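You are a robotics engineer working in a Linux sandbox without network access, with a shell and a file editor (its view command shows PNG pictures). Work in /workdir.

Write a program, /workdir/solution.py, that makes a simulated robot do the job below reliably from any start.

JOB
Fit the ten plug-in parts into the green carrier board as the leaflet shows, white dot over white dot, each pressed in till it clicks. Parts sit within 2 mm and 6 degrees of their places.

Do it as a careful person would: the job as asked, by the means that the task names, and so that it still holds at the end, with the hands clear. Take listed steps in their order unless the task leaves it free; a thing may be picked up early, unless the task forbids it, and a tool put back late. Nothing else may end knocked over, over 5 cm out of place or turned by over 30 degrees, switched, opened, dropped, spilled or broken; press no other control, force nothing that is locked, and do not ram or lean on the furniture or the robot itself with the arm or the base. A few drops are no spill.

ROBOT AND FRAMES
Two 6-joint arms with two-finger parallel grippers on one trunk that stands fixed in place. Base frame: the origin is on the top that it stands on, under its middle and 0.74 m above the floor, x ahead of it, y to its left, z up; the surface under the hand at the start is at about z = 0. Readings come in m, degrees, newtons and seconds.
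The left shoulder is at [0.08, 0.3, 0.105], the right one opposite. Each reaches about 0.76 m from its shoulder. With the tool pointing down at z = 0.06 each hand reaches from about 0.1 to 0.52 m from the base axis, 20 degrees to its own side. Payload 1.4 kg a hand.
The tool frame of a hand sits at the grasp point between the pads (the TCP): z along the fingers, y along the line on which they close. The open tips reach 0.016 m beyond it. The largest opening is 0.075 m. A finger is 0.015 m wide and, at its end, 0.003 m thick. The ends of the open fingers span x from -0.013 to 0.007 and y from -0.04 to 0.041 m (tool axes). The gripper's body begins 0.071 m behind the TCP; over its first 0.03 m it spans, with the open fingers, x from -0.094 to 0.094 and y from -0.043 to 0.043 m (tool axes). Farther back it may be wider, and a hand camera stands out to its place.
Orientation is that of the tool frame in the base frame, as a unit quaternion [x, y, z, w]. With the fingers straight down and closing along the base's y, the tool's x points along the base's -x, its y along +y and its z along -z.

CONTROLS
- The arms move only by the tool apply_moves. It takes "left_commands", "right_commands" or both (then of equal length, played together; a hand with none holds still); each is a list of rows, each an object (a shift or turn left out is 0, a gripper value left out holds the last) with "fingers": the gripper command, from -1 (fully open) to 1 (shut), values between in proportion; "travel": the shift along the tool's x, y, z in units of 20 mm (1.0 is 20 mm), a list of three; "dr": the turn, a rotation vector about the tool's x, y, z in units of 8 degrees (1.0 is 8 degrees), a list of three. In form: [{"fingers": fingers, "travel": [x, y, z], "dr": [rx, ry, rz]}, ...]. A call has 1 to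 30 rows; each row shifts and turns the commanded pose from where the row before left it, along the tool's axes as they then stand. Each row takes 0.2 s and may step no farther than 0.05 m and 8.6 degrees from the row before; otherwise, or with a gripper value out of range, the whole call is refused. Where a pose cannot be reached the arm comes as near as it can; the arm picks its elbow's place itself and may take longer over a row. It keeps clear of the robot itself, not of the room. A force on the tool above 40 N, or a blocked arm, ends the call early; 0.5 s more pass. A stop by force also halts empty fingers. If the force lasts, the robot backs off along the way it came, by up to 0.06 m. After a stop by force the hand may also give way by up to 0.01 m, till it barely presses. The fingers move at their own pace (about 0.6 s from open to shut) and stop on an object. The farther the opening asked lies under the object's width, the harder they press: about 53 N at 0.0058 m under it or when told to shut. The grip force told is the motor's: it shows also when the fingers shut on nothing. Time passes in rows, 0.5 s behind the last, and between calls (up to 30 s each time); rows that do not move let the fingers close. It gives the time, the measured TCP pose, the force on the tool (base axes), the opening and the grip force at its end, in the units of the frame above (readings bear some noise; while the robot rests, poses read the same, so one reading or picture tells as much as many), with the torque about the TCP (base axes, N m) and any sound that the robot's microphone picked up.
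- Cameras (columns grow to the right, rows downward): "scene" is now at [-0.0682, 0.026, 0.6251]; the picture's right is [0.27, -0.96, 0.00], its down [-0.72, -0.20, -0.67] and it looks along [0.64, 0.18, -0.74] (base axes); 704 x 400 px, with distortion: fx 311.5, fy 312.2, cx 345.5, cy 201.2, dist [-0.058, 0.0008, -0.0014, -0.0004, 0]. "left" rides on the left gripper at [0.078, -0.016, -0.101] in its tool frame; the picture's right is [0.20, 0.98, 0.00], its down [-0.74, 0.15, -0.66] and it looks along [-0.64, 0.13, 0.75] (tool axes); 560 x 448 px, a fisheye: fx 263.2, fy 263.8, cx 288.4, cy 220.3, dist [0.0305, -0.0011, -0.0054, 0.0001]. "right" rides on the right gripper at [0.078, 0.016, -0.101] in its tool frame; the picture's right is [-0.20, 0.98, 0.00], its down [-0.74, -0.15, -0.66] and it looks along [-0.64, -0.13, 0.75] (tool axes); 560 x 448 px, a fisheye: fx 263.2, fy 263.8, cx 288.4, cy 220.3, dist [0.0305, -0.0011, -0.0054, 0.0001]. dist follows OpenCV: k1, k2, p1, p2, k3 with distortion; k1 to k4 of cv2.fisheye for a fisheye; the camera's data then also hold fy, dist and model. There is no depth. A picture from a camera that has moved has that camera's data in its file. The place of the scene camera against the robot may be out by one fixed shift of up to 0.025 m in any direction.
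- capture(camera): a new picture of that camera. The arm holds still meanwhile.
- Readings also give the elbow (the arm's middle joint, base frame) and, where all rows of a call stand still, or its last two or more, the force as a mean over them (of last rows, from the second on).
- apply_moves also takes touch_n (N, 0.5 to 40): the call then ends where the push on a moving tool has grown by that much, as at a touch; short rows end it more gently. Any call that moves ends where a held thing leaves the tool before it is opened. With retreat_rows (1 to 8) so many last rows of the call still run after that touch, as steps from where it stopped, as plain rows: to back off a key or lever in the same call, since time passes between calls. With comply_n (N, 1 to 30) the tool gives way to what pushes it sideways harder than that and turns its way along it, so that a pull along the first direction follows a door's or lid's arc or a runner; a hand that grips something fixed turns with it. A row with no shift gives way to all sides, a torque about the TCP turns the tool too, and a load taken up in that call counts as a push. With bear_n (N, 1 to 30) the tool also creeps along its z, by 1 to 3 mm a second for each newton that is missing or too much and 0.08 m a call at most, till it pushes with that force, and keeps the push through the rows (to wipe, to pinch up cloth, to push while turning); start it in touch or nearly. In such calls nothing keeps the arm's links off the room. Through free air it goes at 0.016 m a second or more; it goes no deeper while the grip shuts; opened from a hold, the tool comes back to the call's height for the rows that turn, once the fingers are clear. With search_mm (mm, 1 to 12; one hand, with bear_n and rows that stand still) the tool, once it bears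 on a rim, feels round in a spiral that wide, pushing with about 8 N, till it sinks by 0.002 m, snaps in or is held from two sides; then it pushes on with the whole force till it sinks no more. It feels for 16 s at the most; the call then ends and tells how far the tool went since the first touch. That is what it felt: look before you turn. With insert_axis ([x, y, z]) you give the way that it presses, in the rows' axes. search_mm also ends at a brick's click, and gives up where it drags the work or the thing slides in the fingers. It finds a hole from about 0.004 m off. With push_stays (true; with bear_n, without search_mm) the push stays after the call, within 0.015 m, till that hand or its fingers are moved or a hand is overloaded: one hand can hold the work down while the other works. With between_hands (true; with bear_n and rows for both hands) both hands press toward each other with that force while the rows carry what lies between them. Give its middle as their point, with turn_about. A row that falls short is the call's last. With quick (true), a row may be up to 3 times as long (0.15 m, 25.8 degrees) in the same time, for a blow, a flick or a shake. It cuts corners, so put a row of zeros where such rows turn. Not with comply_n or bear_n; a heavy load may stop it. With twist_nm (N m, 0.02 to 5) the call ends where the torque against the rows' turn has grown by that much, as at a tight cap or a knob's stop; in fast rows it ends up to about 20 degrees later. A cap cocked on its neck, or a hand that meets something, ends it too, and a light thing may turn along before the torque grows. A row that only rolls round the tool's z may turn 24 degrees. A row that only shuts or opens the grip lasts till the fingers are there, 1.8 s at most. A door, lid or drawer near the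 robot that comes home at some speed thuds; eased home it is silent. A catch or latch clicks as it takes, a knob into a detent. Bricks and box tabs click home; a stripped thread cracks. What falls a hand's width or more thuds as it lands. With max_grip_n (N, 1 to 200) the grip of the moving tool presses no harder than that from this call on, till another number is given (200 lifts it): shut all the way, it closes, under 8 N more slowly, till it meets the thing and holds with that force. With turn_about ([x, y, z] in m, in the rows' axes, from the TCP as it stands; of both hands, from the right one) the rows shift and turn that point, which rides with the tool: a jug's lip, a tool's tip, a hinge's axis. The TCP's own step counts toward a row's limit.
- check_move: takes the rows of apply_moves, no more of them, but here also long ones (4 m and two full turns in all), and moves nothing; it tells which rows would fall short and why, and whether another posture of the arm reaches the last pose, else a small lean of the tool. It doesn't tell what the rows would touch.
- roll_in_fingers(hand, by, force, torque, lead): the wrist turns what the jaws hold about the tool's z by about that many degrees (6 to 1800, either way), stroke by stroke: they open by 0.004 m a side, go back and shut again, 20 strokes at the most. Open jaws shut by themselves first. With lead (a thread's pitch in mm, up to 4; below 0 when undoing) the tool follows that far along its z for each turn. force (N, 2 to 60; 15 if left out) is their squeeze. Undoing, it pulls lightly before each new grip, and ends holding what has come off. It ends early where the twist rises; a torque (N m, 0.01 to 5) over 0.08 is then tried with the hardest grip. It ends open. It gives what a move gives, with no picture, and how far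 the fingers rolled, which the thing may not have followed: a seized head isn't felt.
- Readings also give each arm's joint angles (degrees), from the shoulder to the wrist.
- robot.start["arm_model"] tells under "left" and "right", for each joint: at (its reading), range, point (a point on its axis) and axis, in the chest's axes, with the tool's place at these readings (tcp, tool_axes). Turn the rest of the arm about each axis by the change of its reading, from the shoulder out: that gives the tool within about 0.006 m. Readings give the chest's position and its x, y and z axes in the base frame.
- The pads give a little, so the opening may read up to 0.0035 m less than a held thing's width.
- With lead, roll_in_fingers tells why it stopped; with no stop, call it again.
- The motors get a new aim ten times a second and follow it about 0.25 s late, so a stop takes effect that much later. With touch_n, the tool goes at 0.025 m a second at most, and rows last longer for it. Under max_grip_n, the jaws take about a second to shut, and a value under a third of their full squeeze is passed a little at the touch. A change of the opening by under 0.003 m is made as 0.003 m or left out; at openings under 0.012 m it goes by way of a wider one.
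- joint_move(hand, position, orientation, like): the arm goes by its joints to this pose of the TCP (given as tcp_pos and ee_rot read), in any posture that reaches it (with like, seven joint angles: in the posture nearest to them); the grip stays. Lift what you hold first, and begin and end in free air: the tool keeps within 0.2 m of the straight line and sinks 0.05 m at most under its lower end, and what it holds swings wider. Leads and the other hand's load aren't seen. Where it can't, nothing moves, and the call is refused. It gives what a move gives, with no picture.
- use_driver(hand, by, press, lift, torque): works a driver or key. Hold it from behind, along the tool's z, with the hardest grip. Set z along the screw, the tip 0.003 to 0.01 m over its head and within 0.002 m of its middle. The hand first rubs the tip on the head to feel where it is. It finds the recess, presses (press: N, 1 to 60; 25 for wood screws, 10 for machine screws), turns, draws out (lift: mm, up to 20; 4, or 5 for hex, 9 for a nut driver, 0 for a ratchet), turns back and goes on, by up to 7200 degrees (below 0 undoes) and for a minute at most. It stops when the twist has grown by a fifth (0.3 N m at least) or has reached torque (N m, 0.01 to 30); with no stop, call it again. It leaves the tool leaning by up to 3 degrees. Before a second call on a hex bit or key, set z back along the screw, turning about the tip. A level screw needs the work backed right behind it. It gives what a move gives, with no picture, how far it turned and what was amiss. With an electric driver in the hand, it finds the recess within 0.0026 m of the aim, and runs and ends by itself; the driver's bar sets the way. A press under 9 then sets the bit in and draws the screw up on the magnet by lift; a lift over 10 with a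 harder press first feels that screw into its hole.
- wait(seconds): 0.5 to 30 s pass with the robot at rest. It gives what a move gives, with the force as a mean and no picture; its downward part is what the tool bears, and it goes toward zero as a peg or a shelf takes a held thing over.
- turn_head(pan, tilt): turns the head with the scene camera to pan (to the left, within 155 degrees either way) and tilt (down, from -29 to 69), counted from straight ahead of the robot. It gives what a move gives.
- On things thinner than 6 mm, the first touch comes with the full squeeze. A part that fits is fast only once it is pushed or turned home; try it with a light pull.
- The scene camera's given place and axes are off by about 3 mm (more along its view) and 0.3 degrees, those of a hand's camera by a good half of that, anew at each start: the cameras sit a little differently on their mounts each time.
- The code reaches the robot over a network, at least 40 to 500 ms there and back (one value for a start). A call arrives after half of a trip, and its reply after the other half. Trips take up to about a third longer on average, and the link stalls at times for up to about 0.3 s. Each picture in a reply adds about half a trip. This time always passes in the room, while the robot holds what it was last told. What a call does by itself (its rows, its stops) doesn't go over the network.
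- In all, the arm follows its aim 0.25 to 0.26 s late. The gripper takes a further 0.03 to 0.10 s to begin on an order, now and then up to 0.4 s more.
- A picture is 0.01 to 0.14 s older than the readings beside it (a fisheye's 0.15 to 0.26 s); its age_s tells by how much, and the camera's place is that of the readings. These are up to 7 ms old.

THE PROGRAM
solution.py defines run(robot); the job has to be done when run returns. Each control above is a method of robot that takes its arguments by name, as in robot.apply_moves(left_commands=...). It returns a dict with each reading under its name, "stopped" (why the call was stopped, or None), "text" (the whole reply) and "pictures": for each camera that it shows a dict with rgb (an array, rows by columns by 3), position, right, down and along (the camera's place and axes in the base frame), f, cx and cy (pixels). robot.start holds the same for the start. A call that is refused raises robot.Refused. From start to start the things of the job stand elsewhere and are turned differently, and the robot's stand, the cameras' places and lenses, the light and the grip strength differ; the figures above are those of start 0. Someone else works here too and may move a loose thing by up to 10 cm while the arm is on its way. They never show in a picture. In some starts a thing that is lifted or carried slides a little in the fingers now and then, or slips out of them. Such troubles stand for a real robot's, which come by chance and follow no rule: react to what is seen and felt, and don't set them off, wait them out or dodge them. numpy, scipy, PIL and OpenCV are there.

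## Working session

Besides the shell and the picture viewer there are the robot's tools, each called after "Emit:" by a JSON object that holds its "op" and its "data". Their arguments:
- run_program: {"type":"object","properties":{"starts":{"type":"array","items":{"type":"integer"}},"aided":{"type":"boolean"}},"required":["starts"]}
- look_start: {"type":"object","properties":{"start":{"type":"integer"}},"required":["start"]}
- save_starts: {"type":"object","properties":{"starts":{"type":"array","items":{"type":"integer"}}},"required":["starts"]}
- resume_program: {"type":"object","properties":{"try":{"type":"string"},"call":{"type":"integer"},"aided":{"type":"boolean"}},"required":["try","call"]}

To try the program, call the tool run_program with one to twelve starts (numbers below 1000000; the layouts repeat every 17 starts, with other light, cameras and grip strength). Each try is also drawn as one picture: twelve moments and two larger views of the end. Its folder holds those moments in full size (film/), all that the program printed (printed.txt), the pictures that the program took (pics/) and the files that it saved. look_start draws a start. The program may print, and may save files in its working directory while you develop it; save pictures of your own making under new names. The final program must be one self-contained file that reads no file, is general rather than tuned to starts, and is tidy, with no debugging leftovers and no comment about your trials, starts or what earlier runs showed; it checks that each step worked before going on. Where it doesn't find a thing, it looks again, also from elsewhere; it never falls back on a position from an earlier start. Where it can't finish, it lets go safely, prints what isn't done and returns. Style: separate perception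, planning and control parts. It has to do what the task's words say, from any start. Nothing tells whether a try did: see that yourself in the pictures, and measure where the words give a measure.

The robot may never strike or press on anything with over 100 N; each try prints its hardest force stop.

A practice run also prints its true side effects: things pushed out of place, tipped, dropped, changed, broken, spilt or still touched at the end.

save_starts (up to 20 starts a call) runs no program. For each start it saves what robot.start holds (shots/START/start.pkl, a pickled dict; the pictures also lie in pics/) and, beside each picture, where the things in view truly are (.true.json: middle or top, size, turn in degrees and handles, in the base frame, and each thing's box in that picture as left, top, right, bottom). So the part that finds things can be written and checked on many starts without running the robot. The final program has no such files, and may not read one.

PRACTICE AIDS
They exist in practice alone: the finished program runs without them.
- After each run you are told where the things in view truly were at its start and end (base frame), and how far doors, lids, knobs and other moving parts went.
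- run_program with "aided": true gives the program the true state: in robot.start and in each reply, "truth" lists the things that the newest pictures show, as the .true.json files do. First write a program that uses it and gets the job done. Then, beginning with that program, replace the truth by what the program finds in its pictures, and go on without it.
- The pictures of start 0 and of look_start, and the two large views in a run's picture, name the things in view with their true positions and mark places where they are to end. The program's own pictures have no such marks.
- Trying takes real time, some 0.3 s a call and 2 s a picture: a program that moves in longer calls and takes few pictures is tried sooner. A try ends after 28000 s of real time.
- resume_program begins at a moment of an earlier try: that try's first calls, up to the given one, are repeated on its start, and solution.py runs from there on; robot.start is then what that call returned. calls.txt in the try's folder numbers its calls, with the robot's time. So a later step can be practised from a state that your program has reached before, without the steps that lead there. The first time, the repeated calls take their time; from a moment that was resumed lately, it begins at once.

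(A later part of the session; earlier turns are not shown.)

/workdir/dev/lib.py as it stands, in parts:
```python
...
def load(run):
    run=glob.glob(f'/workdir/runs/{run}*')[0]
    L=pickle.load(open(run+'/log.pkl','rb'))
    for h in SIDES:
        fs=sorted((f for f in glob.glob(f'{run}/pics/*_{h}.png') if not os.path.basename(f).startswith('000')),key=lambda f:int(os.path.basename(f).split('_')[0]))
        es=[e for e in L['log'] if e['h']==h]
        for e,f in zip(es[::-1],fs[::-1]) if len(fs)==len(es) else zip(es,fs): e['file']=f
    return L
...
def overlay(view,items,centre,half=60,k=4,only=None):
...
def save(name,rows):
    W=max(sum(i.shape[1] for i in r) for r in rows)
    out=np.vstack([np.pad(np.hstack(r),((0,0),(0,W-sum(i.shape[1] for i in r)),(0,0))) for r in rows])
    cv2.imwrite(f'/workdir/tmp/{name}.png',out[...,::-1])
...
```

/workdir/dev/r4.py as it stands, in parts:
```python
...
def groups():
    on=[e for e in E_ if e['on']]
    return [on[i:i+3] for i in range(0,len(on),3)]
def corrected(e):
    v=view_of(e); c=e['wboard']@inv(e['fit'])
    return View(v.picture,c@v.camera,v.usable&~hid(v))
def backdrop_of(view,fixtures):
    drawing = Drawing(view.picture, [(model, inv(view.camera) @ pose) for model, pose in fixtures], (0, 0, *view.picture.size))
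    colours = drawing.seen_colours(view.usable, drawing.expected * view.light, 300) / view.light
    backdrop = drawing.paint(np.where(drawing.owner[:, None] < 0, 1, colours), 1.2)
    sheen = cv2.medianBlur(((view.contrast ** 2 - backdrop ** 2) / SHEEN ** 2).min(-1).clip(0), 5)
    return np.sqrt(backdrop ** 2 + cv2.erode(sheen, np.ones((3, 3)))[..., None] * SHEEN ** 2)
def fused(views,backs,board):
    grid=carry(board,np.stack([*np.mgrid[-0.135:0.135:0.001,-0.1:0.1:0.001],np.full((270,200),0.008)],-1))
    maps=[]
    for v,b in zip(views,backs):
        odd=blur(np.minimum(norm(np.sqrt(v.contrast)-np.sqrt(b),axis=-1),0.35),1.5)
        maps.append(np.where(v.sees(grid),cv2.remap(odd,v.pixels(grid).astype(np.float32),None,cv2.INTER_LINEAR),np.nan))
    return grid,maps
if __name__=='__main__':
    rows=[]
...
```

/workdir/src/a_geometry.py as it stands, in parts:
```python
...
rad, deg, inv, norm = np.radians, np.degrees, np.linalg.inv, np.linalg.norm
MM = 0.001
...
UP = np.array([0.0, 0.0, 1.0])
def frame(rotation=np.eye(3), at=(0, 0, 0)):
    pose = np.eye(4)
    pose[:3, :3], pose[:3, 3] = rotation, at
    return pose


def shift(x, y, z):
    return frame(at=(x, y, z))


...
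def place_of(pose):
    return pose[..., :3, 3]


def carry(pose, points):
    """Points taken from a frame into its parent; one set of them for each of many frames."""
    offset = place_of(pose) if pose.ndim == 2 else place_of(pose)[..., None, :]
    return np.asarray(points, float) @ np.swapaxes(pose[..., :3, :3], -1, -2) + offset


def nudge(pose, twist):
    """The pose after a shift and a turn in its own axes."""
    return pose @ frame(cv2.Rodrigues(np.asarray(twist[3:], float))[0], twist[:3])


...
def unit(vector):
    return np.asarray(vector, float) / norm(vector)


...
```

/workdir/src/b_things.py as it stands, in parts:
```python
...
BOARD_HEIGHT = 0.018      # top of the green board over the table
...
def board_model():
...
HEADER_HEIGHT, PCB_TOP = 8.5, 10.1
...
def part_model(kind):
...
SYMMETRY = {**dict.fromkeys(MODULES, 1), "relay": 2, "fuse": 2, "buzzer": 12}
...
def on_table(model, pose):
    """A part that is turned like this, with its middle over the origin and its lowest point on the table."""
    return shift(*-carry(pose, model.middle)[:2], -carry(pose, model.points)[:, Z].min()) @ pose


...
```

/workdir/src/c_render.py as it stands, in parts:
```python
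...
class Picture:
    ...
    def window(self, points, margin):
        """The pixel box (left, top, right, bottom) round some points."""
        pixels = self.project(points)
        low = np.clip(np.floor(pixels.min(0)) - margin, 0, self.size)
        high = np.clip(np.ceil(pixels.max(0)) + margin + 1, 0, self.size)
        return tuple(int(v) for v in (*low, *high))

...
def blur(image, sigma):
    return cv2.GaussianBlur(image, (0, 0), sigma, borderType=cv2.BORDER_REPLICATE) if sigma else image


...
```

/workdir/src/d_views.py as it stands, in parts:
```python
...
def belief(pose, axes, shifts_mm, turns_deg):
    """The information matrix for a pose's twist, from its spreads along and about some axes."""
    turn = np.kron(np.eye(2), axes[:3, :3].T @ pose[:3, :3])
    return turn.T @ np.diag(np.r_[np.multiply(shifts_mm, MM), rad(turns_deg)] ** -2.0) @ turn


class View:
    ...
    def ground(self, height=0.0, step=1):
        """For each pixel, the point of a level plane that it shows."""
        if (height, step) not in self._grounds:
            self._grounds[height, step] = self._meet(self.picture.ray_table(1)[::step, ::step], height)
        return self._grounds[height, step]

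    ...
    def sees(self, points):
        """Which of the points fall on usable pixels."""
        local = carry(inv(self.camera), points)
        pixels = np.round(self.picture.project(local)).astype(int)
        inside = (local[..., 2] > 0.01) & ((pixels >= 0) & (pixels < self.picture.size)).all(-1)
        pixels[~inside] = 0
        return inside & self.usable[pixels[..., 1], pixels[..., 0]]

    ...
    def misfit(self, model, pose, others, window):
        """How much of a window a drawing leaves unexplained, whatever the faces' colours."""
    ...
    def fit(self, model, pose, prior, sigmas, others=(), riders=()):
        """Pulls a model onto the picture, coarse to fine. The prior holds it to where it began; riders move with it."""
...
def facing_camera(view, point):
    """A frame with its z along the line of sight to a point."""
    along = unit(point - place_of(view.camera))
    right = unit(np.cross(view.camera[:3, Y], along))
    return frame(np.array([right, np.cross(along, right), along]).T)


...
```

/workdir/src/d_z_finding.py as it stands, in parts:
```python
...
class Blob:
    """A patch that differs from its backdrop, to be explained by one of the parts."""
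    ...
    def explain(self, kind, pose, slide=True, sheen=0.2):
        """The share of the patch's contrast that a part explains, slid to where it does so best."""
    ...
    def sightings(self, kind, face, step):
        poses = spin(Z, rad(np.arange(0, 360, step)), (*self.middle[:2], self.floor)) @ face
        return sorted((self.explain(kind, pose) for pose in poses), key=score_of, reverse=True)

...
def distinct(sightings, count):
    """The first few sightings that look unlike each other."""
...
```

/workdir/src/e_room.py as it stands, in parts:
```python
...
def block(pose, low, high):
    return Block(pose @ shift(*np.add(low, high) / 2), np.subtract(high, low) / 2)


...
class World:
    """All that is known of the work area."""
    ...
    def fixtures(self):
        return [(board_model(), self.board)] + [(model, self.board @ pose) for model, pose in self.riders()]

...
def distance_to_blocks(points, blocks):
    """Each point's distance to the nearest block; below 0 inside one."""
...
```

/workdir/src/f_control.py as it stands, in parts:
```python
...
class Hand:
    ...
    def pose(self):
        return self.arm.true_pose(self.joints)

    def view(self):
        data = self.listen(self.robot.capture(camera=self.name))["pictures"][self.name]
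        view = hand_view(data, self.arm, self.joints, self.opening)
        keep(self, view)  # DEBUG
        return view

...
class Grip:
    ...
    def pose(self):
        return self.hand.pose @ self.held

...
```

View /workdir/tmp/fused.png

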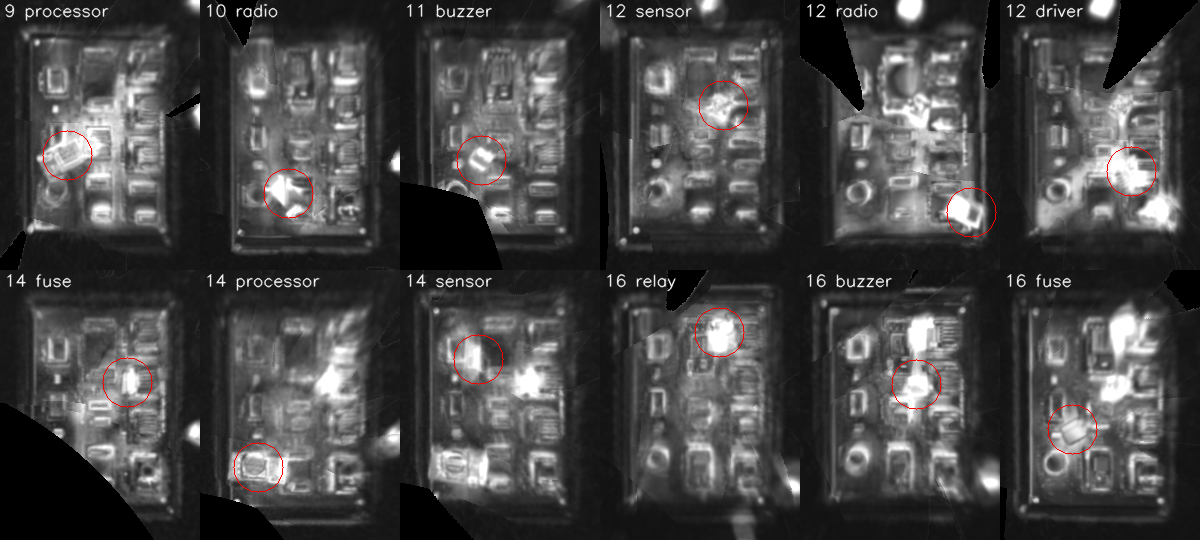

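```bash
cd /workdir/dev && cat > r5.py <<'E'
from r4 import *
import warnings; warnings.simplefilter('ignore')
def worth(blobs,kind,pose):
    return np.mean([b.explain(kind,pose,False).score*b._energy*b.pixel_size**2*1e6 for b in blobs])
def polish(score,model,pose,steps):
    best=score(pose)
    for size in steps:
        for twist in np.vstack([np.eye(6),-np.eye(6)])*np.repeat([0.002,rad(12)],3)*size:
            trial=nudge(pose@shift(*model.middle),twist)@shift(*-model.middle); s=score(trial)
            if s>best: best,pose=s,trial
    return best,pose
def search(views,w,kind):
    m=part_model(kind); backs=[backdrop_of(v,w.fixtures()) for v in views]; grid,maps=fused(views,backs,w.board)
    odd=blur(np.nan_to_num(np.exp(np.nanmean(np.log(np.array(maps)+0.02),0)))**2,0.25*norm(m.high-m.low)*1000*0.7); cands=[]
    for _ in range(4):
        peak=grid[np.unravel_index(odd.argmax(),odd.shape)]; odd[norm(grid-peak,axis=-1)<0.025]=0
        blobs=[Blob(v,norm(v.ground(peak[Z])-peak,axis=-1)<norm(m.high-m.low)/2+0.012,v.usable,b,BOARD_HEIGHT) for v,b in zip(views,backs) if v.sees(peak[None])[0]]
        for b in blobs:
            b.middle=peak
            ups = [unit(up) for up in itertools.product((0, 1, -1), repeat=3) if any(up)]
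            turns = [frame(Rotation.align_vectors([UP], [up])[0].as_matrix()) for up in ups]
            rough = sorted([s for turn in turns for s in b.sightings(kind, on_table(m, turn), 30)],key=score_of,reverse=True)
            for s in distinct(rough,5):
                sight=unit(carry(s.pose,m.middle)-place_of(b.view.camera))
                cands.append(max(((worth(blobs,kind,p),p,blobs) for p in [shift(*sight*d*MM)@s.pose for d in (-8,-4,0,4,8)]),key=lambda c:c[0]))
    cands.sort(key=lambda c:-c[0])
    out=[(*polish(partial(worth,bl,kind),m,p,(1.3,1,1,0.6,0.6,0.3)),bl) for _,p,bl in cands[:10]]
    return sorted(out,key=lambda c:-c[0])
if __name__=='__main__':
    tiles=[]
    for g in groups()[int(sys.argv[1])::2]:
        views=[corrected(e) for e in g]; w=World(g[0]['wboard'],np.eye(4)); w.seated=g[0]['seated']; k=g[0]['kind']; m=part_model(k); c=np.array(g[0]['t']['centre'])
        t0=time.time(); out=search(views,w,k)
        def agree(p,bl): return np.mean([b.view.fit(m,p,belief(p,p,[0.7]*3,[3]*3),(1.9,1.2),w.fixtures()).agreement for b in bl])
        print(g[0]['run'][9:],k,g[0]['t']['tilt'],(carry(out[0][1],m.middle)-c).round(3)*1000,' | '.join(f"g{s:.0f} a{agree(p,bl):.2f} d{norm(carry(p,m.middle)-c)*1000:.0f} t{deg(np.arccos(p[2,2])):.0f}" for s,p,bl in out[:7]),f'{time.time()-t0:.0f}s',flush=True)
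        tiles.append([lab(overlay(v,[(m,out[0][1])],carry(out[0][1],m.middle),half=50,k=2)[1],g[0]['run'][9:]) for v in views])
    save('stray'+sys.argv[1],[tiles[i]+tiles[i+1] for i in range(0,len(tiles),2)])
E
python r5.py 0 > r3a.log & python r5.py 1 > r3b.log; wait; cat r3a.log r3b.log | sort -n -k1; python -c "
import cv2,numpy as np
cv2.imwrite('/workdir/tmp/stray.png',np.vstack([cv2.imread('/workdir/tmp/stray%d.png'%i) for i in (0,1)]))"
```

```text
9 processor 7 [22. 11.  2.] g112 a0.44 d25 t135 | g110 a0.79 d2 t7 | g110 a0.41 d25 t135 | g109 a0.36 d32 t133 | g107 a0.56 d40 t125 | g107 a0.78 d1 t4 | g103 a0.43 d26 t138 27s
10 radio 148 [-2. -2.  1.] g113 a0.88 d3 t149 | g112 a0.87 d4 t151 | g112 a0.87 d4 t148 | g111 a0.88 d3 t152 | g110 a0.87 d3 t153 | g96 a0.78 d3 t139 | g96 a0.79 d4 t143 22s
11 buzzer 90 [-0.  1. -2.] g65 a0.85 d2 t90 | g65 a0.85 d2 t90 | g65 a0.85 d2 t89 | g65 a0.86 d2 t91 | g65 a0.85 d2 t90 | g65 a0.85 d2 t90 | g64 a0.77 d4 t90 16s
12 driver 112 [-3.  3.  4.] g155 a0.71 d6 t128 | g154 a0.77 d4 t123 | g146 a0.68 d5 t128 | g145 a0.59 d5 t125 | g144 a0.47 d4 t118 | g143 a0.50 d2 t116 | g142 a0.50 d3 t118 19s
12 radio 30 [-4. -0.  2.] g134 a0.85 d5 t35 | g130 a0.86 d4 t27 | g127 a0.84 d6 t35 | g108 a0.51 d14 t114 | g89 a0.64 d15 t113 | g81 a0.48 d14 t136 | g80 a0.37 d13 t128 14s
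12 sensor 0 [-4. -1.  0.] g35 a0.91 d4 t5 | g34 a0.91 d4 t0 | g30 a0.45 d11 t102 | g29 a0.45 d11 t105 | g29 a0.50 d13 t105 | g26 a0.48 d12 t104 | g25 a0.56 d114 t68 16s
14 fuse 90 [-1. -1. -1.] g55 a0.88 d1 t90 | g54 a0.85 d2 t90 | g54 a0.87 d1 t90 | g54 a0.87 d2 t90 | g54 a0.85 d2 t90 | g54 a0.86 d2 t90 | g54 a0.86 d1 t175 13s
14 processor 0 [-1. -1. -1.] g119 a0.80 d2 t1 | g116 a0.80 d2 t0 | g85 a0.54 d121 t168 | g84 a0.51 d122 t173 | g80 a0.67 d113 t180 | g79 a0.67 d118 t173 | g78 a0.52 d121 t168 20s
14 sensor 127 [-1. -1. -0.] g59 a0.92 d1 t128 | g59 a0.92 d3 t128 | g59 a0.90 d4 t128 | g58 a0.60 d113 t118 | g56 a0.84 d2 t131 | g52 a0.70 d57 t126 | g50 a0.68 d3 t136 15s
16 buzzer 90 [ 1.  0. -1.] g106 a0.63 d1 t114 | g106 a0.64 d1 t113 | g106 a0.68 d3 t114 | g104 a0.66 d5 t148 | g104 a0.66 d4 t142 | g104 a0.66 d3 t145 | g103 a0.54 d4 t82 14s
16 fuse 90 [-0. -1.  2.] g41 a0.79 d2 t135 | g41 a0.79 d2 t132 | g41 a0.79 d1 t147 | g41 a0.82 d3 t143 | g40 a0.76 d2 t90 | g40 a0.72 d3 t93 | g40 a0.81 d3 t113 14s
16 relay 90 [ 1. -1. -1.] g195 a0.89 d1 t90 | g195 a0.89 d1 t88 | g194 a0.74 d1 t89 | g194 a0.73 d1 t90 | g194 a0.72 d1 t90 | g194 a0.74 d1 t90 | g191 a0.85 d2 t91 16s
```

View /workdir/tmp/stray.png

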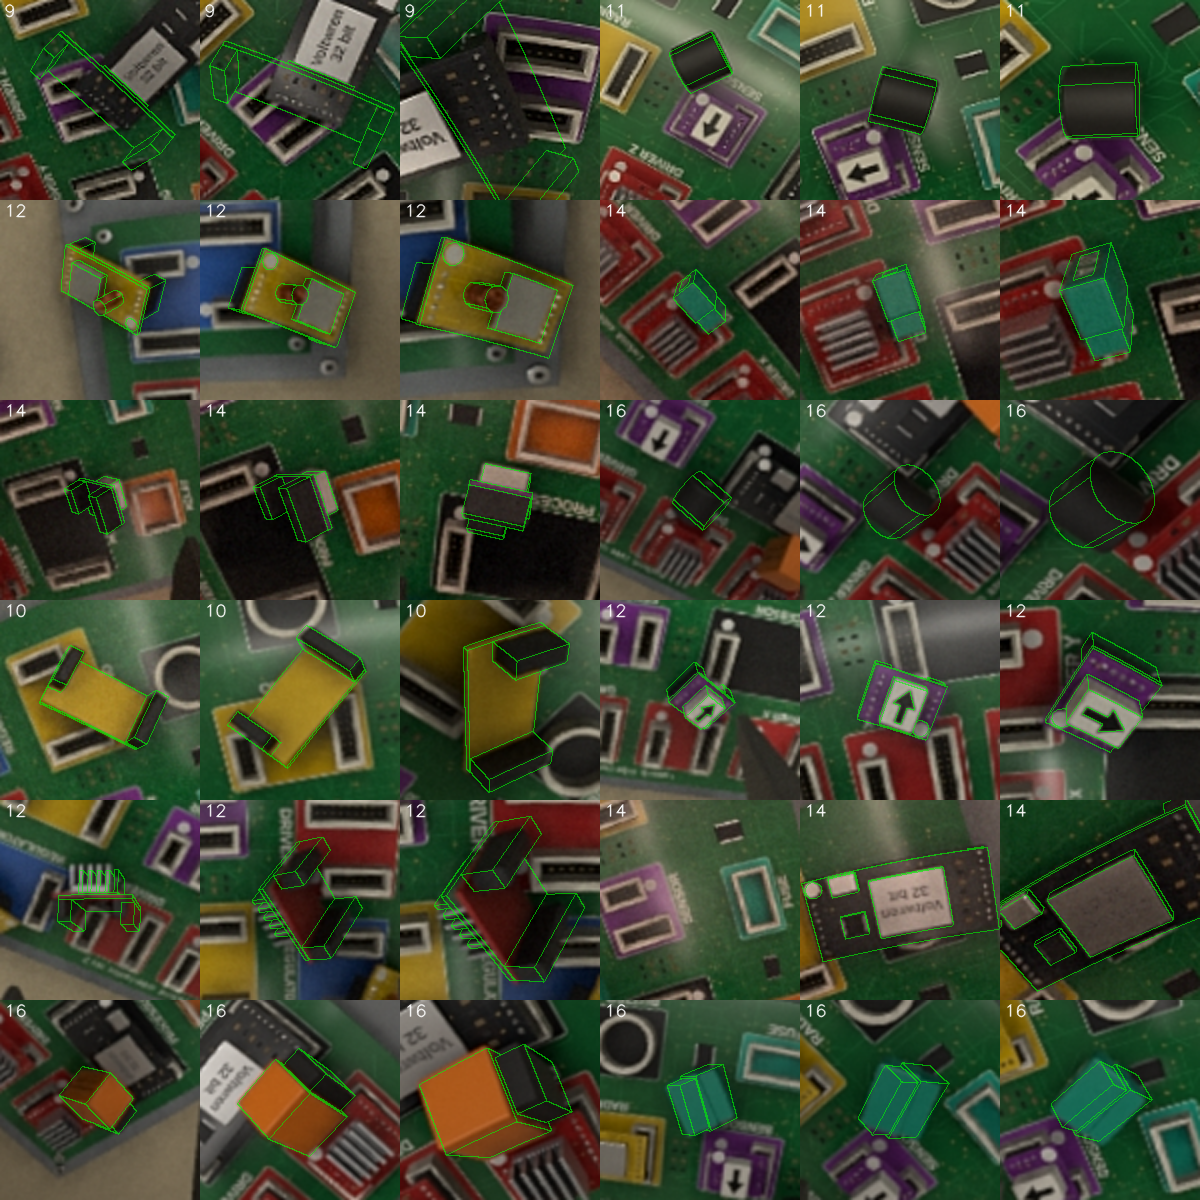

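```bash
cd /workdir/dev && cat > r6.py <<'E'
from r5 import *
def fit_all(blobs,w,kind,pose):
    m=part_model(kind); ag=[]
    for sig in ((3,2),(1.9,1.2),(1.2,)):
        for b in blobs:
            f=b.view.fit(m,pose,belief(pose,facing_camera(b.view,place_of(pose)),[4,4,0.5],[8]*3),sig,w.fixtures()); ag.append(f.agreement)
            if f.pose is not None: pose=f.pose
    return np.mean(ag[-len(blobs):]),pose
def search(views,w,kind):
    m=part_model(kind); backs=[backdrop_of(v,w.fixtures()) for v in views]; grid,maps=fused(views,backs,w.board)
    odd=blur(np.nan_to_num(np.exp(np.nanmean(np.log(np.array(maps)+0.02),0)))**2,0.25*norm(m.high-m.low)*1000*0.7); cands=[]
    ups = [unit(up) for up in itertools.product((0, 1, -1), repeat=3) if any(up)]
    turns = [frame(Rotation.align_vectors([UP], [up])[0].as_matrix()) for up in ups]
    for _ in range(4):
        peak=grid[np.unravel_index(odd.argmax(),odd.shape)]; odd[norm(grid-peak,axis=-1)<0.025]=0
        blobs=[Blob(v,norm(v.ground(peak[Z])-peak,axis=-1)<norm(m.high-m.low)/2+0.012,v.usable,b,BOARD_HEIGHT) for v,b in zip(views,backs) if v.sees(peak[None])[0]]
        if len(blobs)<2: continue
        for b in blobs:
            b.middle=peak
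            rough = sorted([s for turn in turns for s in b.sightings(kind, on_table(m, turn), 24)],key=score_of,reverse=True)
            for s in distinct(rough,6):
                sight=unit(carry(s.pose,m.middle)-place_of(b.view.camera))
                cands.append(max(((worth(blobs,kind,p),p,blobs) for p in [shift(*sight*d*MM)@s.pose for d in (-8,-4,0,4,8)]),key=lambda c:c[0]))
    cands.sort(key=lambda c:-c[0]); out=[]
    for _,p,bl in cands[:14]:
        a,p=fit_all(bl,w,kind,p); out.append((worth(bl,kind,p),a,p,np.mean([b.explain(kind,p,False).score for b in bl])))
    return sorted(out,key=lambda c:-c[0]*c[1]**2)
if __name__=='__main__':
    tiles=[]; gs=groups()
    off=[e for e in E_ if not e['on'] and e['tag']!='table']; offs=[off[i:i+3] for i in range(0,len(off),3)]
    for g,kind in ([(g,None) for g in gs]+[(g,k) for g,k in zip(offs*2,list(SYMMETRY)*2)])[int(sys.argv[1])::2]:
        views=[corrected(e) for e in g]; w=World(g[0]['wboard'],np.eye(4)); w.seated=g[0]['seated']; k=kind or g[0]['kind']; m=part_model(k); c=np.array(g[0]['t']['centre'])
        t0=time.time(); out=search(views,w,k)
        if not out: continue
        print('X' if kind else '',g[0]['run'][9:],k,g[0]['t']['tilt'],(carry(out[0][2] if not kind else inv(w.board)@out[0][2],m.middle)-c*(not kind)).round(3)*1000,' | '.join(f"g{s:.0f} a{a:.2f} s{sh:.2f} d{norm(carry(p,m.middle)-c)*1000:.0f} t{deg(np.arccos(p[2,2])):.0f}" for s,a,p,sh in out[:4]),f'{time.time()-t0:.0f}s',flush=True)
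E
python r6.py 0 > r3a.log & python r6.py 1 > r3b.log; wait; cat r3a.log r3b.log | sort
```

```text
 10 radio 148 [-3. -1.  1.] g113 a0.89 s0.56 d3 t150 | g113 a0.89 s0.56 d3 t150 | g113 a0.89 s0.56 d3 t150 | g113 a0.88 s0.56 d3 t150 17s
 11 buzzer 90 [-1.  2. -2.] g62 a0.80 s0.50 d2 t88 | g61 a0.81 s0.49 d2 t89 | g61 a0.81 s0.49 d2 t89 | g59 a0.82 s0.47 d2 t93 13s
 12 driver 112 [-3. -2. -1.] g145 a0.88 s0.42 d3 t111 | g141 a0.83 s0.40 d4 t113 | g147 a0.75 s0.42 d4 t110 | g145 a0.72 s0.40 d6 t116 15s
 12 radio 30 [-4. -1. -1.] g134 a0.86 s0.52 d4 t31 | g133 a0.85 s0.51 d4 t31 | g133 a0.81 s0.51 d4 t35 | g132 a0.80 s0.50 d5 t36 7s
 12 sensor 0 [-4. -1.  0.] g18 a0.83 s0.13 d4 t3 | g18 a0.83 s0.13 d4 t3 | g19 a0.50 s0.20 d113 t65 | g9 a0.48 s0.05 d6 t52 13s
 14 fuse 90 [-1. -1.  1.] g53 a0.87 s0.37 d1 t93 | g53 a0.86 s0.37 d1 t93 | g52 a0.86 s0.37 d1 t93 | g54 a0.85 s0.38 d2 t90 12s
 14 processor 0 [-1. -1. -0.] g122 a0.80 s0.58 d2 t1 | g121 a0.80 s0.58 d2 t1 | g58 a0.59 s0.27 d112 t156 | g48 a0.64 s0.22 d117 t145 19s
 14 sensor 127 [-1. -1. -0.] g59 a0.93 s0.49 d2 t128 | g59 a0.93 s0.49 d2 t128 | g58 a0.93 s0.48 d2 t128 | g59 a0.86 s0.49 d3 t127 14s
 16 buzzer 90 [ 0. -1. -1.] g100 a0.77 s0.54 d2 t90 | g98 a0.73 s0.53 d4 t173 | g95 a0.70 s0.51 d1 t6 | g100 a0.67 s0.53 d4 t91 14s
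 16 fuse 90 [-1. -1.  1.] g38 a0.80 s0.34 d2 t132 | g38 a0.80 s0.34 d2 t132 | g38 a0.80 s0.34 d2 t132 | g38 a0.80 s0.34 d2 t132 13s
 16 relay 90 [ 1. -2. -1.] g192 a0.88 s0.62 d2 t89 | g192 a0.88 s0.62 d2 t89 | g192 a0.88 s0.62 d2 t89 | g192 a0.87 s0.62 d2 t89 15s
 9 processor 7 [26. 31. 13.] g91 a0.67 s0.22 d42 t124 | g83 a0.58 s0.21 d40 t140 | g51 a0.61 s0.11 d39 t128 | g51 a0.60 s0.12 d38 t103 20s
X 10 radio 0 [ 60. -13.   8.] g80 a0.88 s0.48 d182 t142 | g79 a0.88 s0.48 d182 t142 | g78 a0.83 s0.48 d182 t141 | g77 a0.83 s0.47 d182 t142 8s
X 10 relay 0 [ 60. -12.   8.] g35 a0.66 s0.31 d183 t80 | g35 a0.66 s0.31 d183 t79 | g30 a0.66 s0.26 d190 t138 | g30 a0.64 s0.25 d178 t35 5s
X 11 buzzer 90 [ 25. -19.   7.] g64 a0.74 s0.58 d156 t86 | g61 a0.72 s0.56 d157 t93 | g65 a0.70 s0.59 d156 t84 | g66 a0.69 s0.60 d156 t85 5s
X 11 fuse 126 [-10.  13.   7.] g1 a0.41 s0.06 d179 t134 | g-1 a0.44 s0.04 d182 t139 | g-4 a0.37 s0.01 d173 t96 | g-10 a0.26 s-0.04 d166 t124 6s
X 11 fuse 90 [ 37. -22.  22.] g3 a0.61 s0.08 d147 t118 | g1 a0.60 s0.07 d148 t122 | g1 a0.47 s0.06 d150 t110 | g-1 a0.52 s0.04 d151 t151 5s
X 11 relay 126 [-6. 16. 13.] g-10 a0.28 s-0.02 d184 t133 | g-16 a0.35 s-0.03 d198 t79 | g-32 a0.25 s-0.17 d195 t69 | g-31 a0.32 s-0.10 d185 t60 7s
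X 15 buzzer 90 [-40.  27.  18.] g33 a0.69 s0.05 d145 t131 | g33 a0.68 s0.04 d144 t55 | g6 a0.66 s-0.19 d138 t41 | g-0 a0.70 s-0.25 d139 t142 11s
X 15 driver 90 [-65.  35.  15.] g54 a0.76 s0.31 d220 t63 | g42 a0.81 s0.30 d206 t170 | g47 a0.72 s0.20 d218 t59 | g31 a0.81 s0.07 d226 t50 12s
X 6 driver 90 [  32. -103.   -0.] g39 a0.55 s0.12 d9 t55 | g41 a0.50 s0.16 d10 t53 | g28 a0.57 s0.09 d8 t63 | g13 a0.72 s-0.11 d1 t166 7s
X 6 processor 90 [  4. -11.  15.] g22 a0.70 s0.14 d142 t65 | g13 a0.63 s0.11 d153 t89 | g17 a0.28 s0.14 d158 t84 | g4 a0.60 s0.00 d155 t81 10s
X 6 processor 90 [48. 43. 11.] g71 a0.75 s0.45 d188 t123 | g48 a0.77 s0.33 d176 t178 | g72 a0.62 s0.30 d161 t121 | g74 a0.60 s0.50 d179 t155 15s
X 6 regulator 90 [  32. -109.    2.] g-44 a0.57 s-0.33 d63 t59 | g-157 a0.31 s-1.05 d60 t19 | g-62 a0.53 s-0.43 d61 t73 | g-51 a0.61 s-0.39 d62 t46 7s
X 6 regulator 90 [ 32. -86.   3.] g-53 a0.54 s-0.68 d23 t74 | g-56 a0.57 s-0.43 d18 t91 | g-124 a0.38 s-1.09 d9 t82 | g-54 a0.59 s-0.76 d27 t67 7s
X 6 sensor 90 [ 5. 11. 12.] g29 a0.77 s0.25 d151 t113 | g13 a0.73 s0.03 d148 t123 | g13 a0.72 s0.16 d140 t144 | g19 a0.57 s0.10 d43 t70 9s
```

```bash
cd /workdir/dev && cat > r7.py <<'E'
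from r6 import *
def boxes(model):
    lo=[s for s in model.solids if s.low[Z]<PCB_TOP*MM-1e-5]; hi=[s for s in model.solids if s.high[Z]>PCB_TOP*MM+0.001 and s not in lo]
    return [(np.min([s.low for s in g],0),np.max([s.high for s in g],0)) for g in (lo,hi) if g]
def blocks_of(w):
    b=[block(w.board,s.low,s.high) for s in board_model().solids if s.high[Z]-s.low[Z]>0.001]
    return b+[block(p,*bx) for m,p in w.fixtures()[1:] for bx in boxes(m)]
def rest(m,p,bl):
    pts=carry(p,m.points if len(m.solids)>2 or m.high[Z]>0.018 else m.middle+(m.points-m.middle)*(0.8,0.8,1)); return min(distance_to_blocks(pts,bl).min(),pts[:,Z].min())
def search(views,w,kind):
    m=part_model(kind); backs=[backdrop_of(v,w.fixtures()) for v in views]; grid,maps=fused(views,backs,w.board); bl=blocks_of(w)
    odd=blur(np.nan_to_num(np.exp(np.nanmean(np.log(np.array(maps)+0.02),0)))**2,0.25*norm(m.high-m.low)*1000*0.7); cands=[]
    ups = [unit(up) for up in itertools.product((0, 1, -1), repeat=3) if any(up)]
    turns = [frame(Rotation.align_vectors([UP], [up])[0].as_matrix()) for up in ups]
    for _ in range(4):
        peak=grid[np.unravel_index(odd.argmax(),odd.shape)]; odd[norm(grid-peak,axis=-1)<0.025]=0
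        blobs=[Blob(v,norm(v.ground(peak[Z])-peak,axis=-1)<norm(m.high-m.low)/2+0.012,v.usable,b,BOARD_HEIGHT) for v,b in zip(views,backs) if v.sees(peak[None])[0]]
        if len(blobs)<2: continue
        for b in blobs:
            b.middle=peak
            rough = sorted([s for turn in turns for s in b.sightings(kind, on_table(m, turn), 24)],key=score_of,reverse=True)
            for s in distinct(rough,10):
                sight=unit(carry(s.pose,m.middle)-place_of(b.view.camera))
                ps=[shift(*sight*d*MM)@s.pose for d in range(-18,22,2)]
                p=next((p for p in ps if rest(m,p,bl)<-0.001),ps[-1])
                cands.append((worth(blobs,kind,p),p,blobs))
    cands.sort(key=lambda c:-c[0]); out=[]
    for i,(_,p,blobs) in enumerate(cands[:14]):
        a,p=fit_all(blobs,w,kind,p); out.append((worth(blobs,kind,p),a,p,np.mean([b.explain(kind,p,False).score for b in blobs]),rest(m,p,bl)*1000,i))
    return sorted(out,key=lambda c:-c[0]*c[1]**2*np.exp(-(c[4]/4)**4))
if __name__=='__main__':
    tiles=[]; gs=groups()
    off=[e for e in E_ if not e['on'] and e['tag']!='table']; offs=[off[i:i+3] for i in range(0,len(off),3)]
    for g,kind in ([(g,None) for g in gs]+[(g,k) for g,k in zip(offs*2,list(SYMMETRY)*2)])[int(sys.argv[1])::2]:
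        views=[corrected(e) for e in g]; w=World(g[0]['wboard'],np.eye(4)); w.seated=g[0]['seated']; k=kind or g[0]['kind']; m=part_model(k); c=np.array(g[0]['t']['centre'])
        t0=time.time(); out=search(views,w,k)
        if not out: continue
        print('X' if kind else '',g[0]['run'][9:],k,g[0]['t']['tilt'],(carry(out[0][2] if not kind else inv(w.board)@out[0][2],m.middle)-c*(not kind)).round(3)*1000,' | '.join(f"#{i} g{s:.0f} a{a:.2f} s{sh:.2f} r{r:.1f} d{norm(carry(p,m.middle)-c)*1000:.0f} t{deg(np.arccos(p[2,2])):.0f}" for s,a,p,sh,r,i in out[:3]),f'{time.time()-t0:.0f}s',flush=True)
E
python r7.py 0 > r3a.log & python r7.py 1 > r3b.log; wait; cat r3a.log r3b.log | sort
```

```text
 10 radio 148 [-3. -2.  1.] #7 g113 a0.89 s0.56 r0.3 d3 t150 | #1 g113 a0.89 s0.56 r0.4 d3 t150 | #6 g113 a0.89 s0.56 r0.3 d3 t150 17s
 11 buzzer 90 [ 0.  2. -6.] #1 g58 a0.69 s0.47 r-0.7 d6 t103 | #13 g56 a0.66 s0.46 r-0.8 d7 t84 | #12 g54 a0.63 s0.45 r-0.7 d7 t87 12s
 12 driver 112 [-3. -1.  0.] #0 g146 a0.87 s0.42 r-0.2 d3 t111 | #10 g147 a0.86 s0.42 r-0.2 d3 t111 | #1 g147 a0.85 s0.43 r0.0 d3 t111 14s
 12 radio 30 [-4. -1. -0.] #2 g136 a0.85 s0.53 r-1.8 d4 t32 | #5 g135 a0.83 s0.52 r-1.2 d4 t33 | #1 g135 a0.85 s0.53 r-2.1 d4 t31 6s
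 12 sensor 0 [-16. 123. -16.] #0 g29 a0.77 s0.30 r-0.3 d125 t11 | #1 g29 a0.78 s0.29 r1.1 d124 t10 | #5 g27 a0.77 s0.27 r2.6 d122 t8 12s
 14 fuse 90 [ 0. -0. -2.] #9 g53 a0.87 s0.37 r-0.8 d2 t92 | #8 g53 a0.86 s0.37 r-0.8 d2 t91 | #5 g53 a0.84 s0.37 r-0.4 d5 t89 11s
 14 processor 0 [-1. -1. -0.] #0 g122 a0.80 s0.59 r-0.8 d2 t1 | #1 g122 a0.80 s0.59 r-0.5 d2 t2 | #9 g40 a0.71 s0.18 r-2.8 d128 t145 17s
 14 sensor 127 [ 49. -23.   8.] #13 g42 a0.72 s0.25 r-1.2 d55 t116 | #0 g47 a0.64 s0.29 r-1.5 d56 t126 | #1 g43 a0.71 s0.27 r-2.4 d54 t162 12s
 16 buzzer 90 [ 1. -0. -3.] #5 g96 a0.71 s0.51 r0.0 d3 t6 | #8 g91 a0.71 s0.49 r0.6 d4 t69 | #6 g96 a0.67 s0.52 r-0.8 d3 t143 13s
 16 fuse 90 [ 0. -1. -1.] #7 g33 a0.89 s0.30 r-0.8 d2 t88 | #13 g33 a0.89 s0.30 r-0.7 d2 t88 | #1 g38 a0.81 s0.34 r-0.7 d1 t109 13s
 16 relay 90 [ 1. -2. -1.] #0 g191 a0.87 s0.62 r-0.5 d2 t89 | #9 g192 a0.87 s0.62 r-0.5 d2 t89 | #2 g192 a0.87 s0.62 r-0.5 d2 t89 13s
 9 processor 7 [-1.  0.  0.] #13 g107 a0.79 s0.26 r-0.6 d1 t8 | #7 g71 a0.61 s0.18 r-2.4 d47 t132 | #2 g86 a0.46 s0.17 r-2.4 d26 t135 20s
X 10 radio 0 [ 60. -13.   8.] #9 g80 a0.89 s0.48 r-0.7 d182 t142 | #2 g79 a0.88 s0.47 r-0.7 d182 t142 | #8 g78 a0.83 s0.48 r-0.8 d182 t142 8s
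X 10 relay 0 [57. -9.  4.] #1 g41 a0.65 s0.33 r-2.7 d187 t75 | #3 g38 a0.59 s0.31 r-1.3 d186 t81 | #9 g25 a0.53 s0.22 r-2.3 d185 t79 6s
X 11 buzzer 90 [ 26. -19.   7.] #13 g57 a0.74 s0.52 r-0.7 d156 t42 | #3 g57 a0.73 s0.54 r-0.8 d157 t75 | #2 g58 a0.71 s0.54 r-0.5 d156 t89 6s
X 11 fuse 126 [-16.   3.   5.] #4 g1 a0.81 s0.03 r-0.8 d167 t131 | #0 g2 a0.42 s0.07 r-2.1 d177 t83 | #13 g-45 a0.49 s-1.36 r-7.1 d212 t29 7s
X 11 fuse 90 [ 26. -20.   4.] #1 g3 a0.43 s0.08 r-2.0 d156 t131 | #0 g3 a0.46 s0.06 r-2.3 d155 t141 | #11 g-1 a0.61 s0.03 r-0.7 d154 t118 6s
X 11 relay 126 [-2. 22. 12.] #2 g6 a0.45 s0.07 r-0.8 d190 t139 | #11 g-63 a0.15 s-0.33 r0.4 d164 t136 | #4 g-18 a0.29 s-0.04 r-0.8 d187 t103 6s
X 15 buzzer 90 [-12.   7.   4.] #0 g29 a0.64 s0.08 r-2.1 d126 t105 | #13 g28 a0.62 s0.06 r-2.4 d147 t77 | #7 g21 a0.67 s0.08 r-0.7 d147 t165 13s
X 15 driver 90 [11. 22. 13.] #3 g33 a0.73 s0.24 r-0.9 d193 t164 | #0 g30 a0.72 s0.22 r-2.8 d196 t163 | #1 g29 a0.65 s0.21 r-3.6 d200 t88 14s
X 6 driver 90 [  36. -104.   -2.] #5 g41 a0.57 s0.12 r-0.5 d7 t25 | #4 g41 a0.57 s0.13 r1.0 d9 t25 | #1 g45 a0.53 s0.17 r1.5 d10 t30 6s
X 6 processor 90 [  3. -17.  26.] #10 g27 a0.71 s0.22 r-1.5 d141 t102 | #1 g11 a0.61 s0.16 r-2.5 d133 t57 | #0 g11 a0.63 s0.11 r-2.7 d139 t69 11s
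X 6 processor 90 [30. 26. 22.] #6 g52 a0.69 s0.31 r0.6 d170 t108 | #4 g57 a0.66 s0.34 r0.8 d173 t104 | #8 g63 a0.67 s0.36 r-2.9 d170 t168 13s
X 6 regulator 90 [  34. -102.  -17.] #12 g-164 a0.52 s-1.13 r-14.3 d62 t122 | #10 g-65 a0.72 s-0.44 r-12.7 d63 t95 | #5 g-151 a0.56 s-1.07 r-12.7 d58 t149 6s
X 6 regulator 90 [ 36. -98. -10.] #5 g-49 a0.62 s-0.66 r-12.1 d7 t91 | #7 g-41 a0.57 s-0.52 r-12.0 d5 t44 | #0 g-34 a0.54 s-0.38 r-10.8 d7 t72 7s
X 6 sensor 90 [  33. -108.   -6.] #8 g30 a0.69 s0.16 r-2.9 d45 t49 | #13 g16 a0.77 s0.20 r-2.8 d144 t101 | #7 g25 a0.50 s0.14 r-1.8 d42 t65 11s
```

```bash
cd /workdir/dev && cat > r8.py <<'E'
from r7 import *
def search(views,w,kind):
    m=part_model(kind); backs=[backdrop_of(v,w.fixtures()) for v in views]; grid,maps=fused(views,backs,w.board); bl=blocks_of(w)
    odd=blur(np.nan_to_num(np.exp(np.nanmean(np.log(np.array(maps)+0.02),0)))**2,0.25*norm(m.high-m.low)*1000*0.7); out=[]
    ups = [unit(up) for up in itertools.product((0, 1, -1), repeat=3) if any(up)]
    turns = [frame(Rotation.align_vectors([UP], [up])[0].as_matrix()) for up in ups]
    for n in range(4):
        peak=grid[np.unravel_index(odd.argmax(),odd.shape)]; odd[norm(grid-peak,axis=-1)<0.025]=0; cands=[]
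        blobs=[Blob(v,norm(v.ground(peak[Z])-peak,axis=-1)<norm(m.high-m.low)/2+0.012,v.usable,b,BOARD_HEIGHT) for v,b in zip(views,backs) if v.sees(peak[None])[0]]
        if len(blobs)<2: continue
        for b in blobs:
            b.middle=peak
            rough = sorted([s for turn in turns for s in b.sightings(kind, on_table(m, turn), 24)],key=score_of,reverse=True)
            for s in distinct(rough,10):
                sight=unit(carry(s.pose,m.middle)-place_of(b.view.camera))
                ps=[shift(*sight*d*MM)@s.pose for d in range(-12,13,4)]
                cands.append(max(((worth(blobs,kind,p)*np.exp(-(rest(m,p,bl)/0.008)**2),p) for p in ps),key=lambda c:c[0]))
        cands.sort(key=lambda c:-c[0])
        for i,(g0,p) in enumerate(cands[:10]):
            a,p=fit_all(blobs,w,kind,p); mf=[]
            for b in blobs:
                v=b.view; win=v.picture.window(carry(inv(v.camera)@p,m.outline),6)
                if min(win[2]-win[0],win[3]-win[1])<8: continue
                mf.append((v.misfit(m,shift(0,0,-0.2)@p@shift(5,5,0),w.fixtures(),win)*b.pixel_size**2*1e6,v.misfit(m,p,w.fixtures(),win)*b.pixel_size**2*1e6))
            out.append(dict(peak=n,i=i,g0=g0,a=a,pose=p,g=worth(blobs,kind,p),gs=[worth([b],kind,p) for b in blobs],r=rest(m,p,bl)*1000,mf=np.array(mf),at=peak))
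    return out
if __name__=='__main__':
    gs=groups(); res=[]
    off=[e for e in E_ if not e['on'] and e['tag']!='table']; offs=[g for g in [off[i:i+3] for i in range(0,len(off),3)] if g[0]['run'][9:] in ('6','15') or g[0]['n']==413]
    for g,kind in ([(g,None) for g in gs]+[(g,k) for g,k in zip(offs*2,list(SYMMETRY)*2)])[int(sys.argv[1])::2]:
        views=[corrected(e) for e in g]; w=World(g[0]['wboard'],np.eye(4)); w.seated=g[0]['seated']; k=kind or g[0]['kind']
        res.append(dict(name=('X' if kind else '')+g[0]['run'][9:]+' '+k,kind=k,t=g[0]['t'],out=search(views,w,k),board=w.board))
    pickle.dump(res,open(f'r8_{sys.argv[1]}.pkl','wb'))
E
python r8.py 0 & python r8.py 1; wait
cat > r9.py <<'E'
from lib import *
R=sorted(sum((pickle.load(open(f'r8_{i}.pkl','rb')) for i in (0,1)),[]),key=lambda r:r['name'])
for r in R:
    m=part_model(r['kind']); c=np.array(r['t']['centre'])
    for o in r['out']:
        o['d']=norm(carry(o['pose'],m.middle)-c)*1000; o['t']=deg(np.arccos(o['pose'][2,2])); o['m']=(o['mf'][:,0]-o['mf'][:,1]).mean() if len(o['mf']) else 0; o['ms']=o['m']/max(o['mf'][:,0].mean(),1) if len(o['mf']) else 0
    f=eval('lambda o:'+sys.argv[1]); out=sorted(r['out'],key=lambda o:-f(o))
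    good=[o for o in out if o['d']<7 and r['name'][0]!='X']; bad=[o for o in out if o['d']>=7 or r['name'][0]=='X']
    s=lambda o:f"[{f(o):5.1f}] p{o['peak']}#{o['i']} g{o['g']:.0f} a{o['a']:.2f} r{o['r']:.1f} m{o['m']:.0f}/{o['ms']:.2f} d{o['d']:.0f} t{o['t']:.0f}"
    print(f"{r['name']:14}{r['t']['tilt']:4}",f"{s(good[0]) if good else '':56}",'|',s(bad[0]) if bad else '')
E
python r9.py "o['g']*o['a']**2*np.exp(-(o['r']/4)**4)"; python r9.py "o['m']*o['a']**2*np.exp(-(o['r']/4)**4)*(o['g']>0)"
```

```text
10 radio       148 [ 89.3] p0#0 g113 a0.89 r0.1 m1440/0.40 d3 t150          | [  9.2] p3#9 g16 a0.80 r-2.2 m-215/-0.22 d121 t130
11 buzzer       90 [ 41.1] p0#4 g62 a0.81 r-0.4 m697/0.44 d3 t87            | [  3.4] p1#2 g11 a0.56 r-1.9 m-165/-0.20 d91 t132
12 driver      112 [ 90.3] p2#0 g148 a0.78 r0.8 m1241/0.48 d4 t110          | [ 29.8] p2#7 g114 a0.52 r1.4 m687/0.21 d8 t100
12 radio        30 [ 94.6] p1#1 g136 a0.85 r-1.6 m1586/0.50 d4 t32          | [ 11.1] p1#8 g68 a0.43 r-2.3 m672/0.19 d16 t117
12 sensor        0 [ 29.3] p1#8 g35 a0.91 r-0.2 m1034/0.54 d4 t2            | [ 12.2] p0#1 g26 a0.76 r2.7 m1031/0.59 d121 t10
14 fuse         90 [ 39.3] p0#3 g53 a0.86 r-0.8 m487/0.44 d1 t93            | [  1.2] p1#4 g7 a0.71 r4.0 m273/0.21 d96 t16
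14 processor     0 [ 77.7] p3#2 g122 a0.80 r-0.7 m1703/0.40 d2 t1           | [ 23.5] p0#4 g63 a0.61 r-1.1 m195/0.07 d112 t74
14 sensor      127 [ 50.7] p1#0 g59 a0.93 r-0.8 m987/0.54 d2 t128           | [ 21.2] p0#5 g42 a0.71 r-1.2 m417/0.30 d54 t165
16 buzzer       90 [ 52.1] p1#7 g98 a0.73 r0.3 m417/0.33 d4 t173            | [ 37.7] p1#5 g94 a0.65 r1.7 m319/0.26 d10 t172
16 fuse         90 [ 24.5] p2#1 g38 a0.80 r-0.6 m1123/0.61 d2 t132          | [  3.9] p1#0 g9 a0.67 r-0.1 m235/0.21 d62 t131
16 relay        90 [147.6] p0#0 g192 a0.88 r-0.5 m2059/0.64 d2 t89          | [ 93.7] p0#9 g156 a0.78 r-0.1 m1742/0.55 d9 t92
9 processor      7 [ 66.7] p3#1 g108 a0.79 r-0.5 m2835/0.39 d1 t8           | [ 40.9] p2#0 g91 a0.67 r-0.8 m68/0.02 d42 t124
X11 regulator  126                                                          | [ 10.8] p1#0 g13 a0.90 r-0.4 m-16/-0.02 d181 t92
X11 sensor     126                                                          | [  2.6] p1#1 g5 a0.78 r-2.0 m-84/-0.11 d186 t121
X15 processor   90                                                          | [ 27.4] p1#2 g75 a0.61 r-0.7 m-167/-0.07 d142 t134
X15 radio       90                                                          | [ 17.2] p2#0 g35 a0.72 r-1.9 m-218/-0.19 d143 t91
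X15 relay       90                                                          | [  5.3] p1#5 g14 a0.65 r-2.4 m-294/-0.32 d195 t128
X15 sensor      90                                                          | [ 15.8] p2#1 g29 a0.85 r-2.9 m91/0.13 d218 t174
X6 buzzer       90                                                          | [  3.8] p3#0 g9 a0.65 r-0.7 m-104/-0.21 d135 t56
X6 driver       90                                                          | [ 12.1] p1#4 g41 a0.55 r-0.2 m942/0.41 d9 t54
X6 driver       90                                                          | [ 27.5] p1#2 g73 a0.62 r-1.3 m1293/0.48 d48 t20
X6 fuse         90                                                          | [ -0.0] p1#5 g-106 a0.66 r7.7 m507/0.30 d18 t75
X6 processor    90                                                          | [ 28.8] p2#2 g65 a0.67 r0.8 m-459/-0.29 d162 t116
X6 regulator    90                                                          | [ -0.0] p0#0 g-200 a0.46 r33.1 m462/0.22 d83 t50
10 radio       148 [1139.3] p0#9 g113 a0.89 r0.1 m1451/0.41 d3 t150         | [  0.0] p1#0 g-47 a0.81 r6.6 m297/0.25 d133 t110
11 buzzer       90 [461.0] p0#4 g62 a0.81 r-0.4 m697/0.44 d3 t87            | [ -0.0] p2#0 g-21 a0.28 r-1.8 m-79/-0.36 d66 t82
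12 driver      112 [963.9] p3#3 g64 a0.88 r-0.8 m1238/0.51 d3 t112          | [401.9] p1#3 g43 a0.74 r-0.6 m739/0.32 d48 t38
12 radio        30 [1106.1] p1#1 g136 a0.85 r-1.6 m1586/0.50 d4 t32         | [173.2] p1#5 g36 a0.51 r-1.2 m684/0.20 d15 t121
12 sensor        0 [865.7] p1#8 g35 a0.91 r-0.2 m1034/0.54 d4 t2            | [487.4] p0#1 g26 a0.76 r2.7 m1031/0.59 d121 t10
14 fuse         90 [363.0] p0#3 g53 a0.86 r-0.8 m487/0.44 d1 t93            | [ 48.3] p1#4 g7 a0.71 r4.0 m273/0.21 d96 t16
14 processor     0 [1088.9] p3#2 g122 a0.80 r-0.7 m1703/0.40 d2 t1          | [ 72.4] p0#4 g63 a0.61 r-1.1 m195/0.07 d112 t74
14 sensor      127 [852.1] p1#0 g59 a0.93 r-0.8 m987/0.54 d2 t128           | [303.8] p0#4 g21 a0.77 r-0.7 m511/0.38 d51 t65
16 buzzer       90 [328.1] p3#3 g44 a0.80 r-0.2 m515/0.34 d1 t88            | [128.4] p1#5 g94 a0.65 r1.7 m319/0.26 d10 t172
16 fuse         90 [725.7] p2#1 g38 a0.80 r-0.6 m1123/0.61 d2 t132          | [104.5] p1#0 g9 a0.67 r-0.1 m235/0.21 d62 t131
16 relay        90 [1585.9] p0#0 g192 a0.88 r-0.5 m2059/0.64 d2 t89         | [1047.3] p0#9 g156 a0.78 r-0.1 m1742/0.55 d9 t92
9 processor      7 [1762.5] p3#7 g105 a0.79 r-0.7 m2818/0.39 d1 t7          | [ 63.8] p0#6 g37 a0.37 r-0.6 m455/0.08 d29 t101
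X11 regulator  126                                                          | [ -0.0] p1#1 g-42 a0.93 r-2.6 m-29/-0.03 d185 t96
X11 sensor     126                                                          | [ -0.0] p1#0 g-11 a0.74 r-3.1 m-56/-0.08 d173 t129
X15 processor   90                                                          | [ -0.0] p0#3 g-10 a0.55 r-3.8 m-288/-0.12 d137 t54
X15 radio       90                                                          | [  8.0] p0#4 g5 a0.69 r-2.2 m18/0.02 d117 t103
X15 relay       90                                                          | [ -0.0] p0#0 g-1 a0.51 r-4.5 m-397/-0.66 d157 t126
X15 sensor      90                                                          | [ 50.5] p2#1 g29 a0.85 r-2.9 m91/0.13 d218 t174
X6 buzzer       90                                                          | [  0.0] p0#0 g-150 a0.45 r17.5 m382/0.21 d57 t37
X6 driver       90                                                          | [334.2] p1#0 g42 a0.57 r2.6 m1236/0.52 d9 t20
X6 driver       90                                                          | [497.9] p1#6 g64 a0.64 r2.2 m1349/0.50 d47 t10
X6 fuse         90                                                          | [  0.0] p1#0 g-9 a0.63 r0.4 m479/0.37 d17 t25
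X6 processor    90                                                          | [  0.0] p1#0 g-115 a0.49 r13.7 m420/0.13 d59 t71
X6 regulator    90                                                          | [  0.0] p0#0 g-200 a0.46 r33.1 m462/0.22 d83 t50
```

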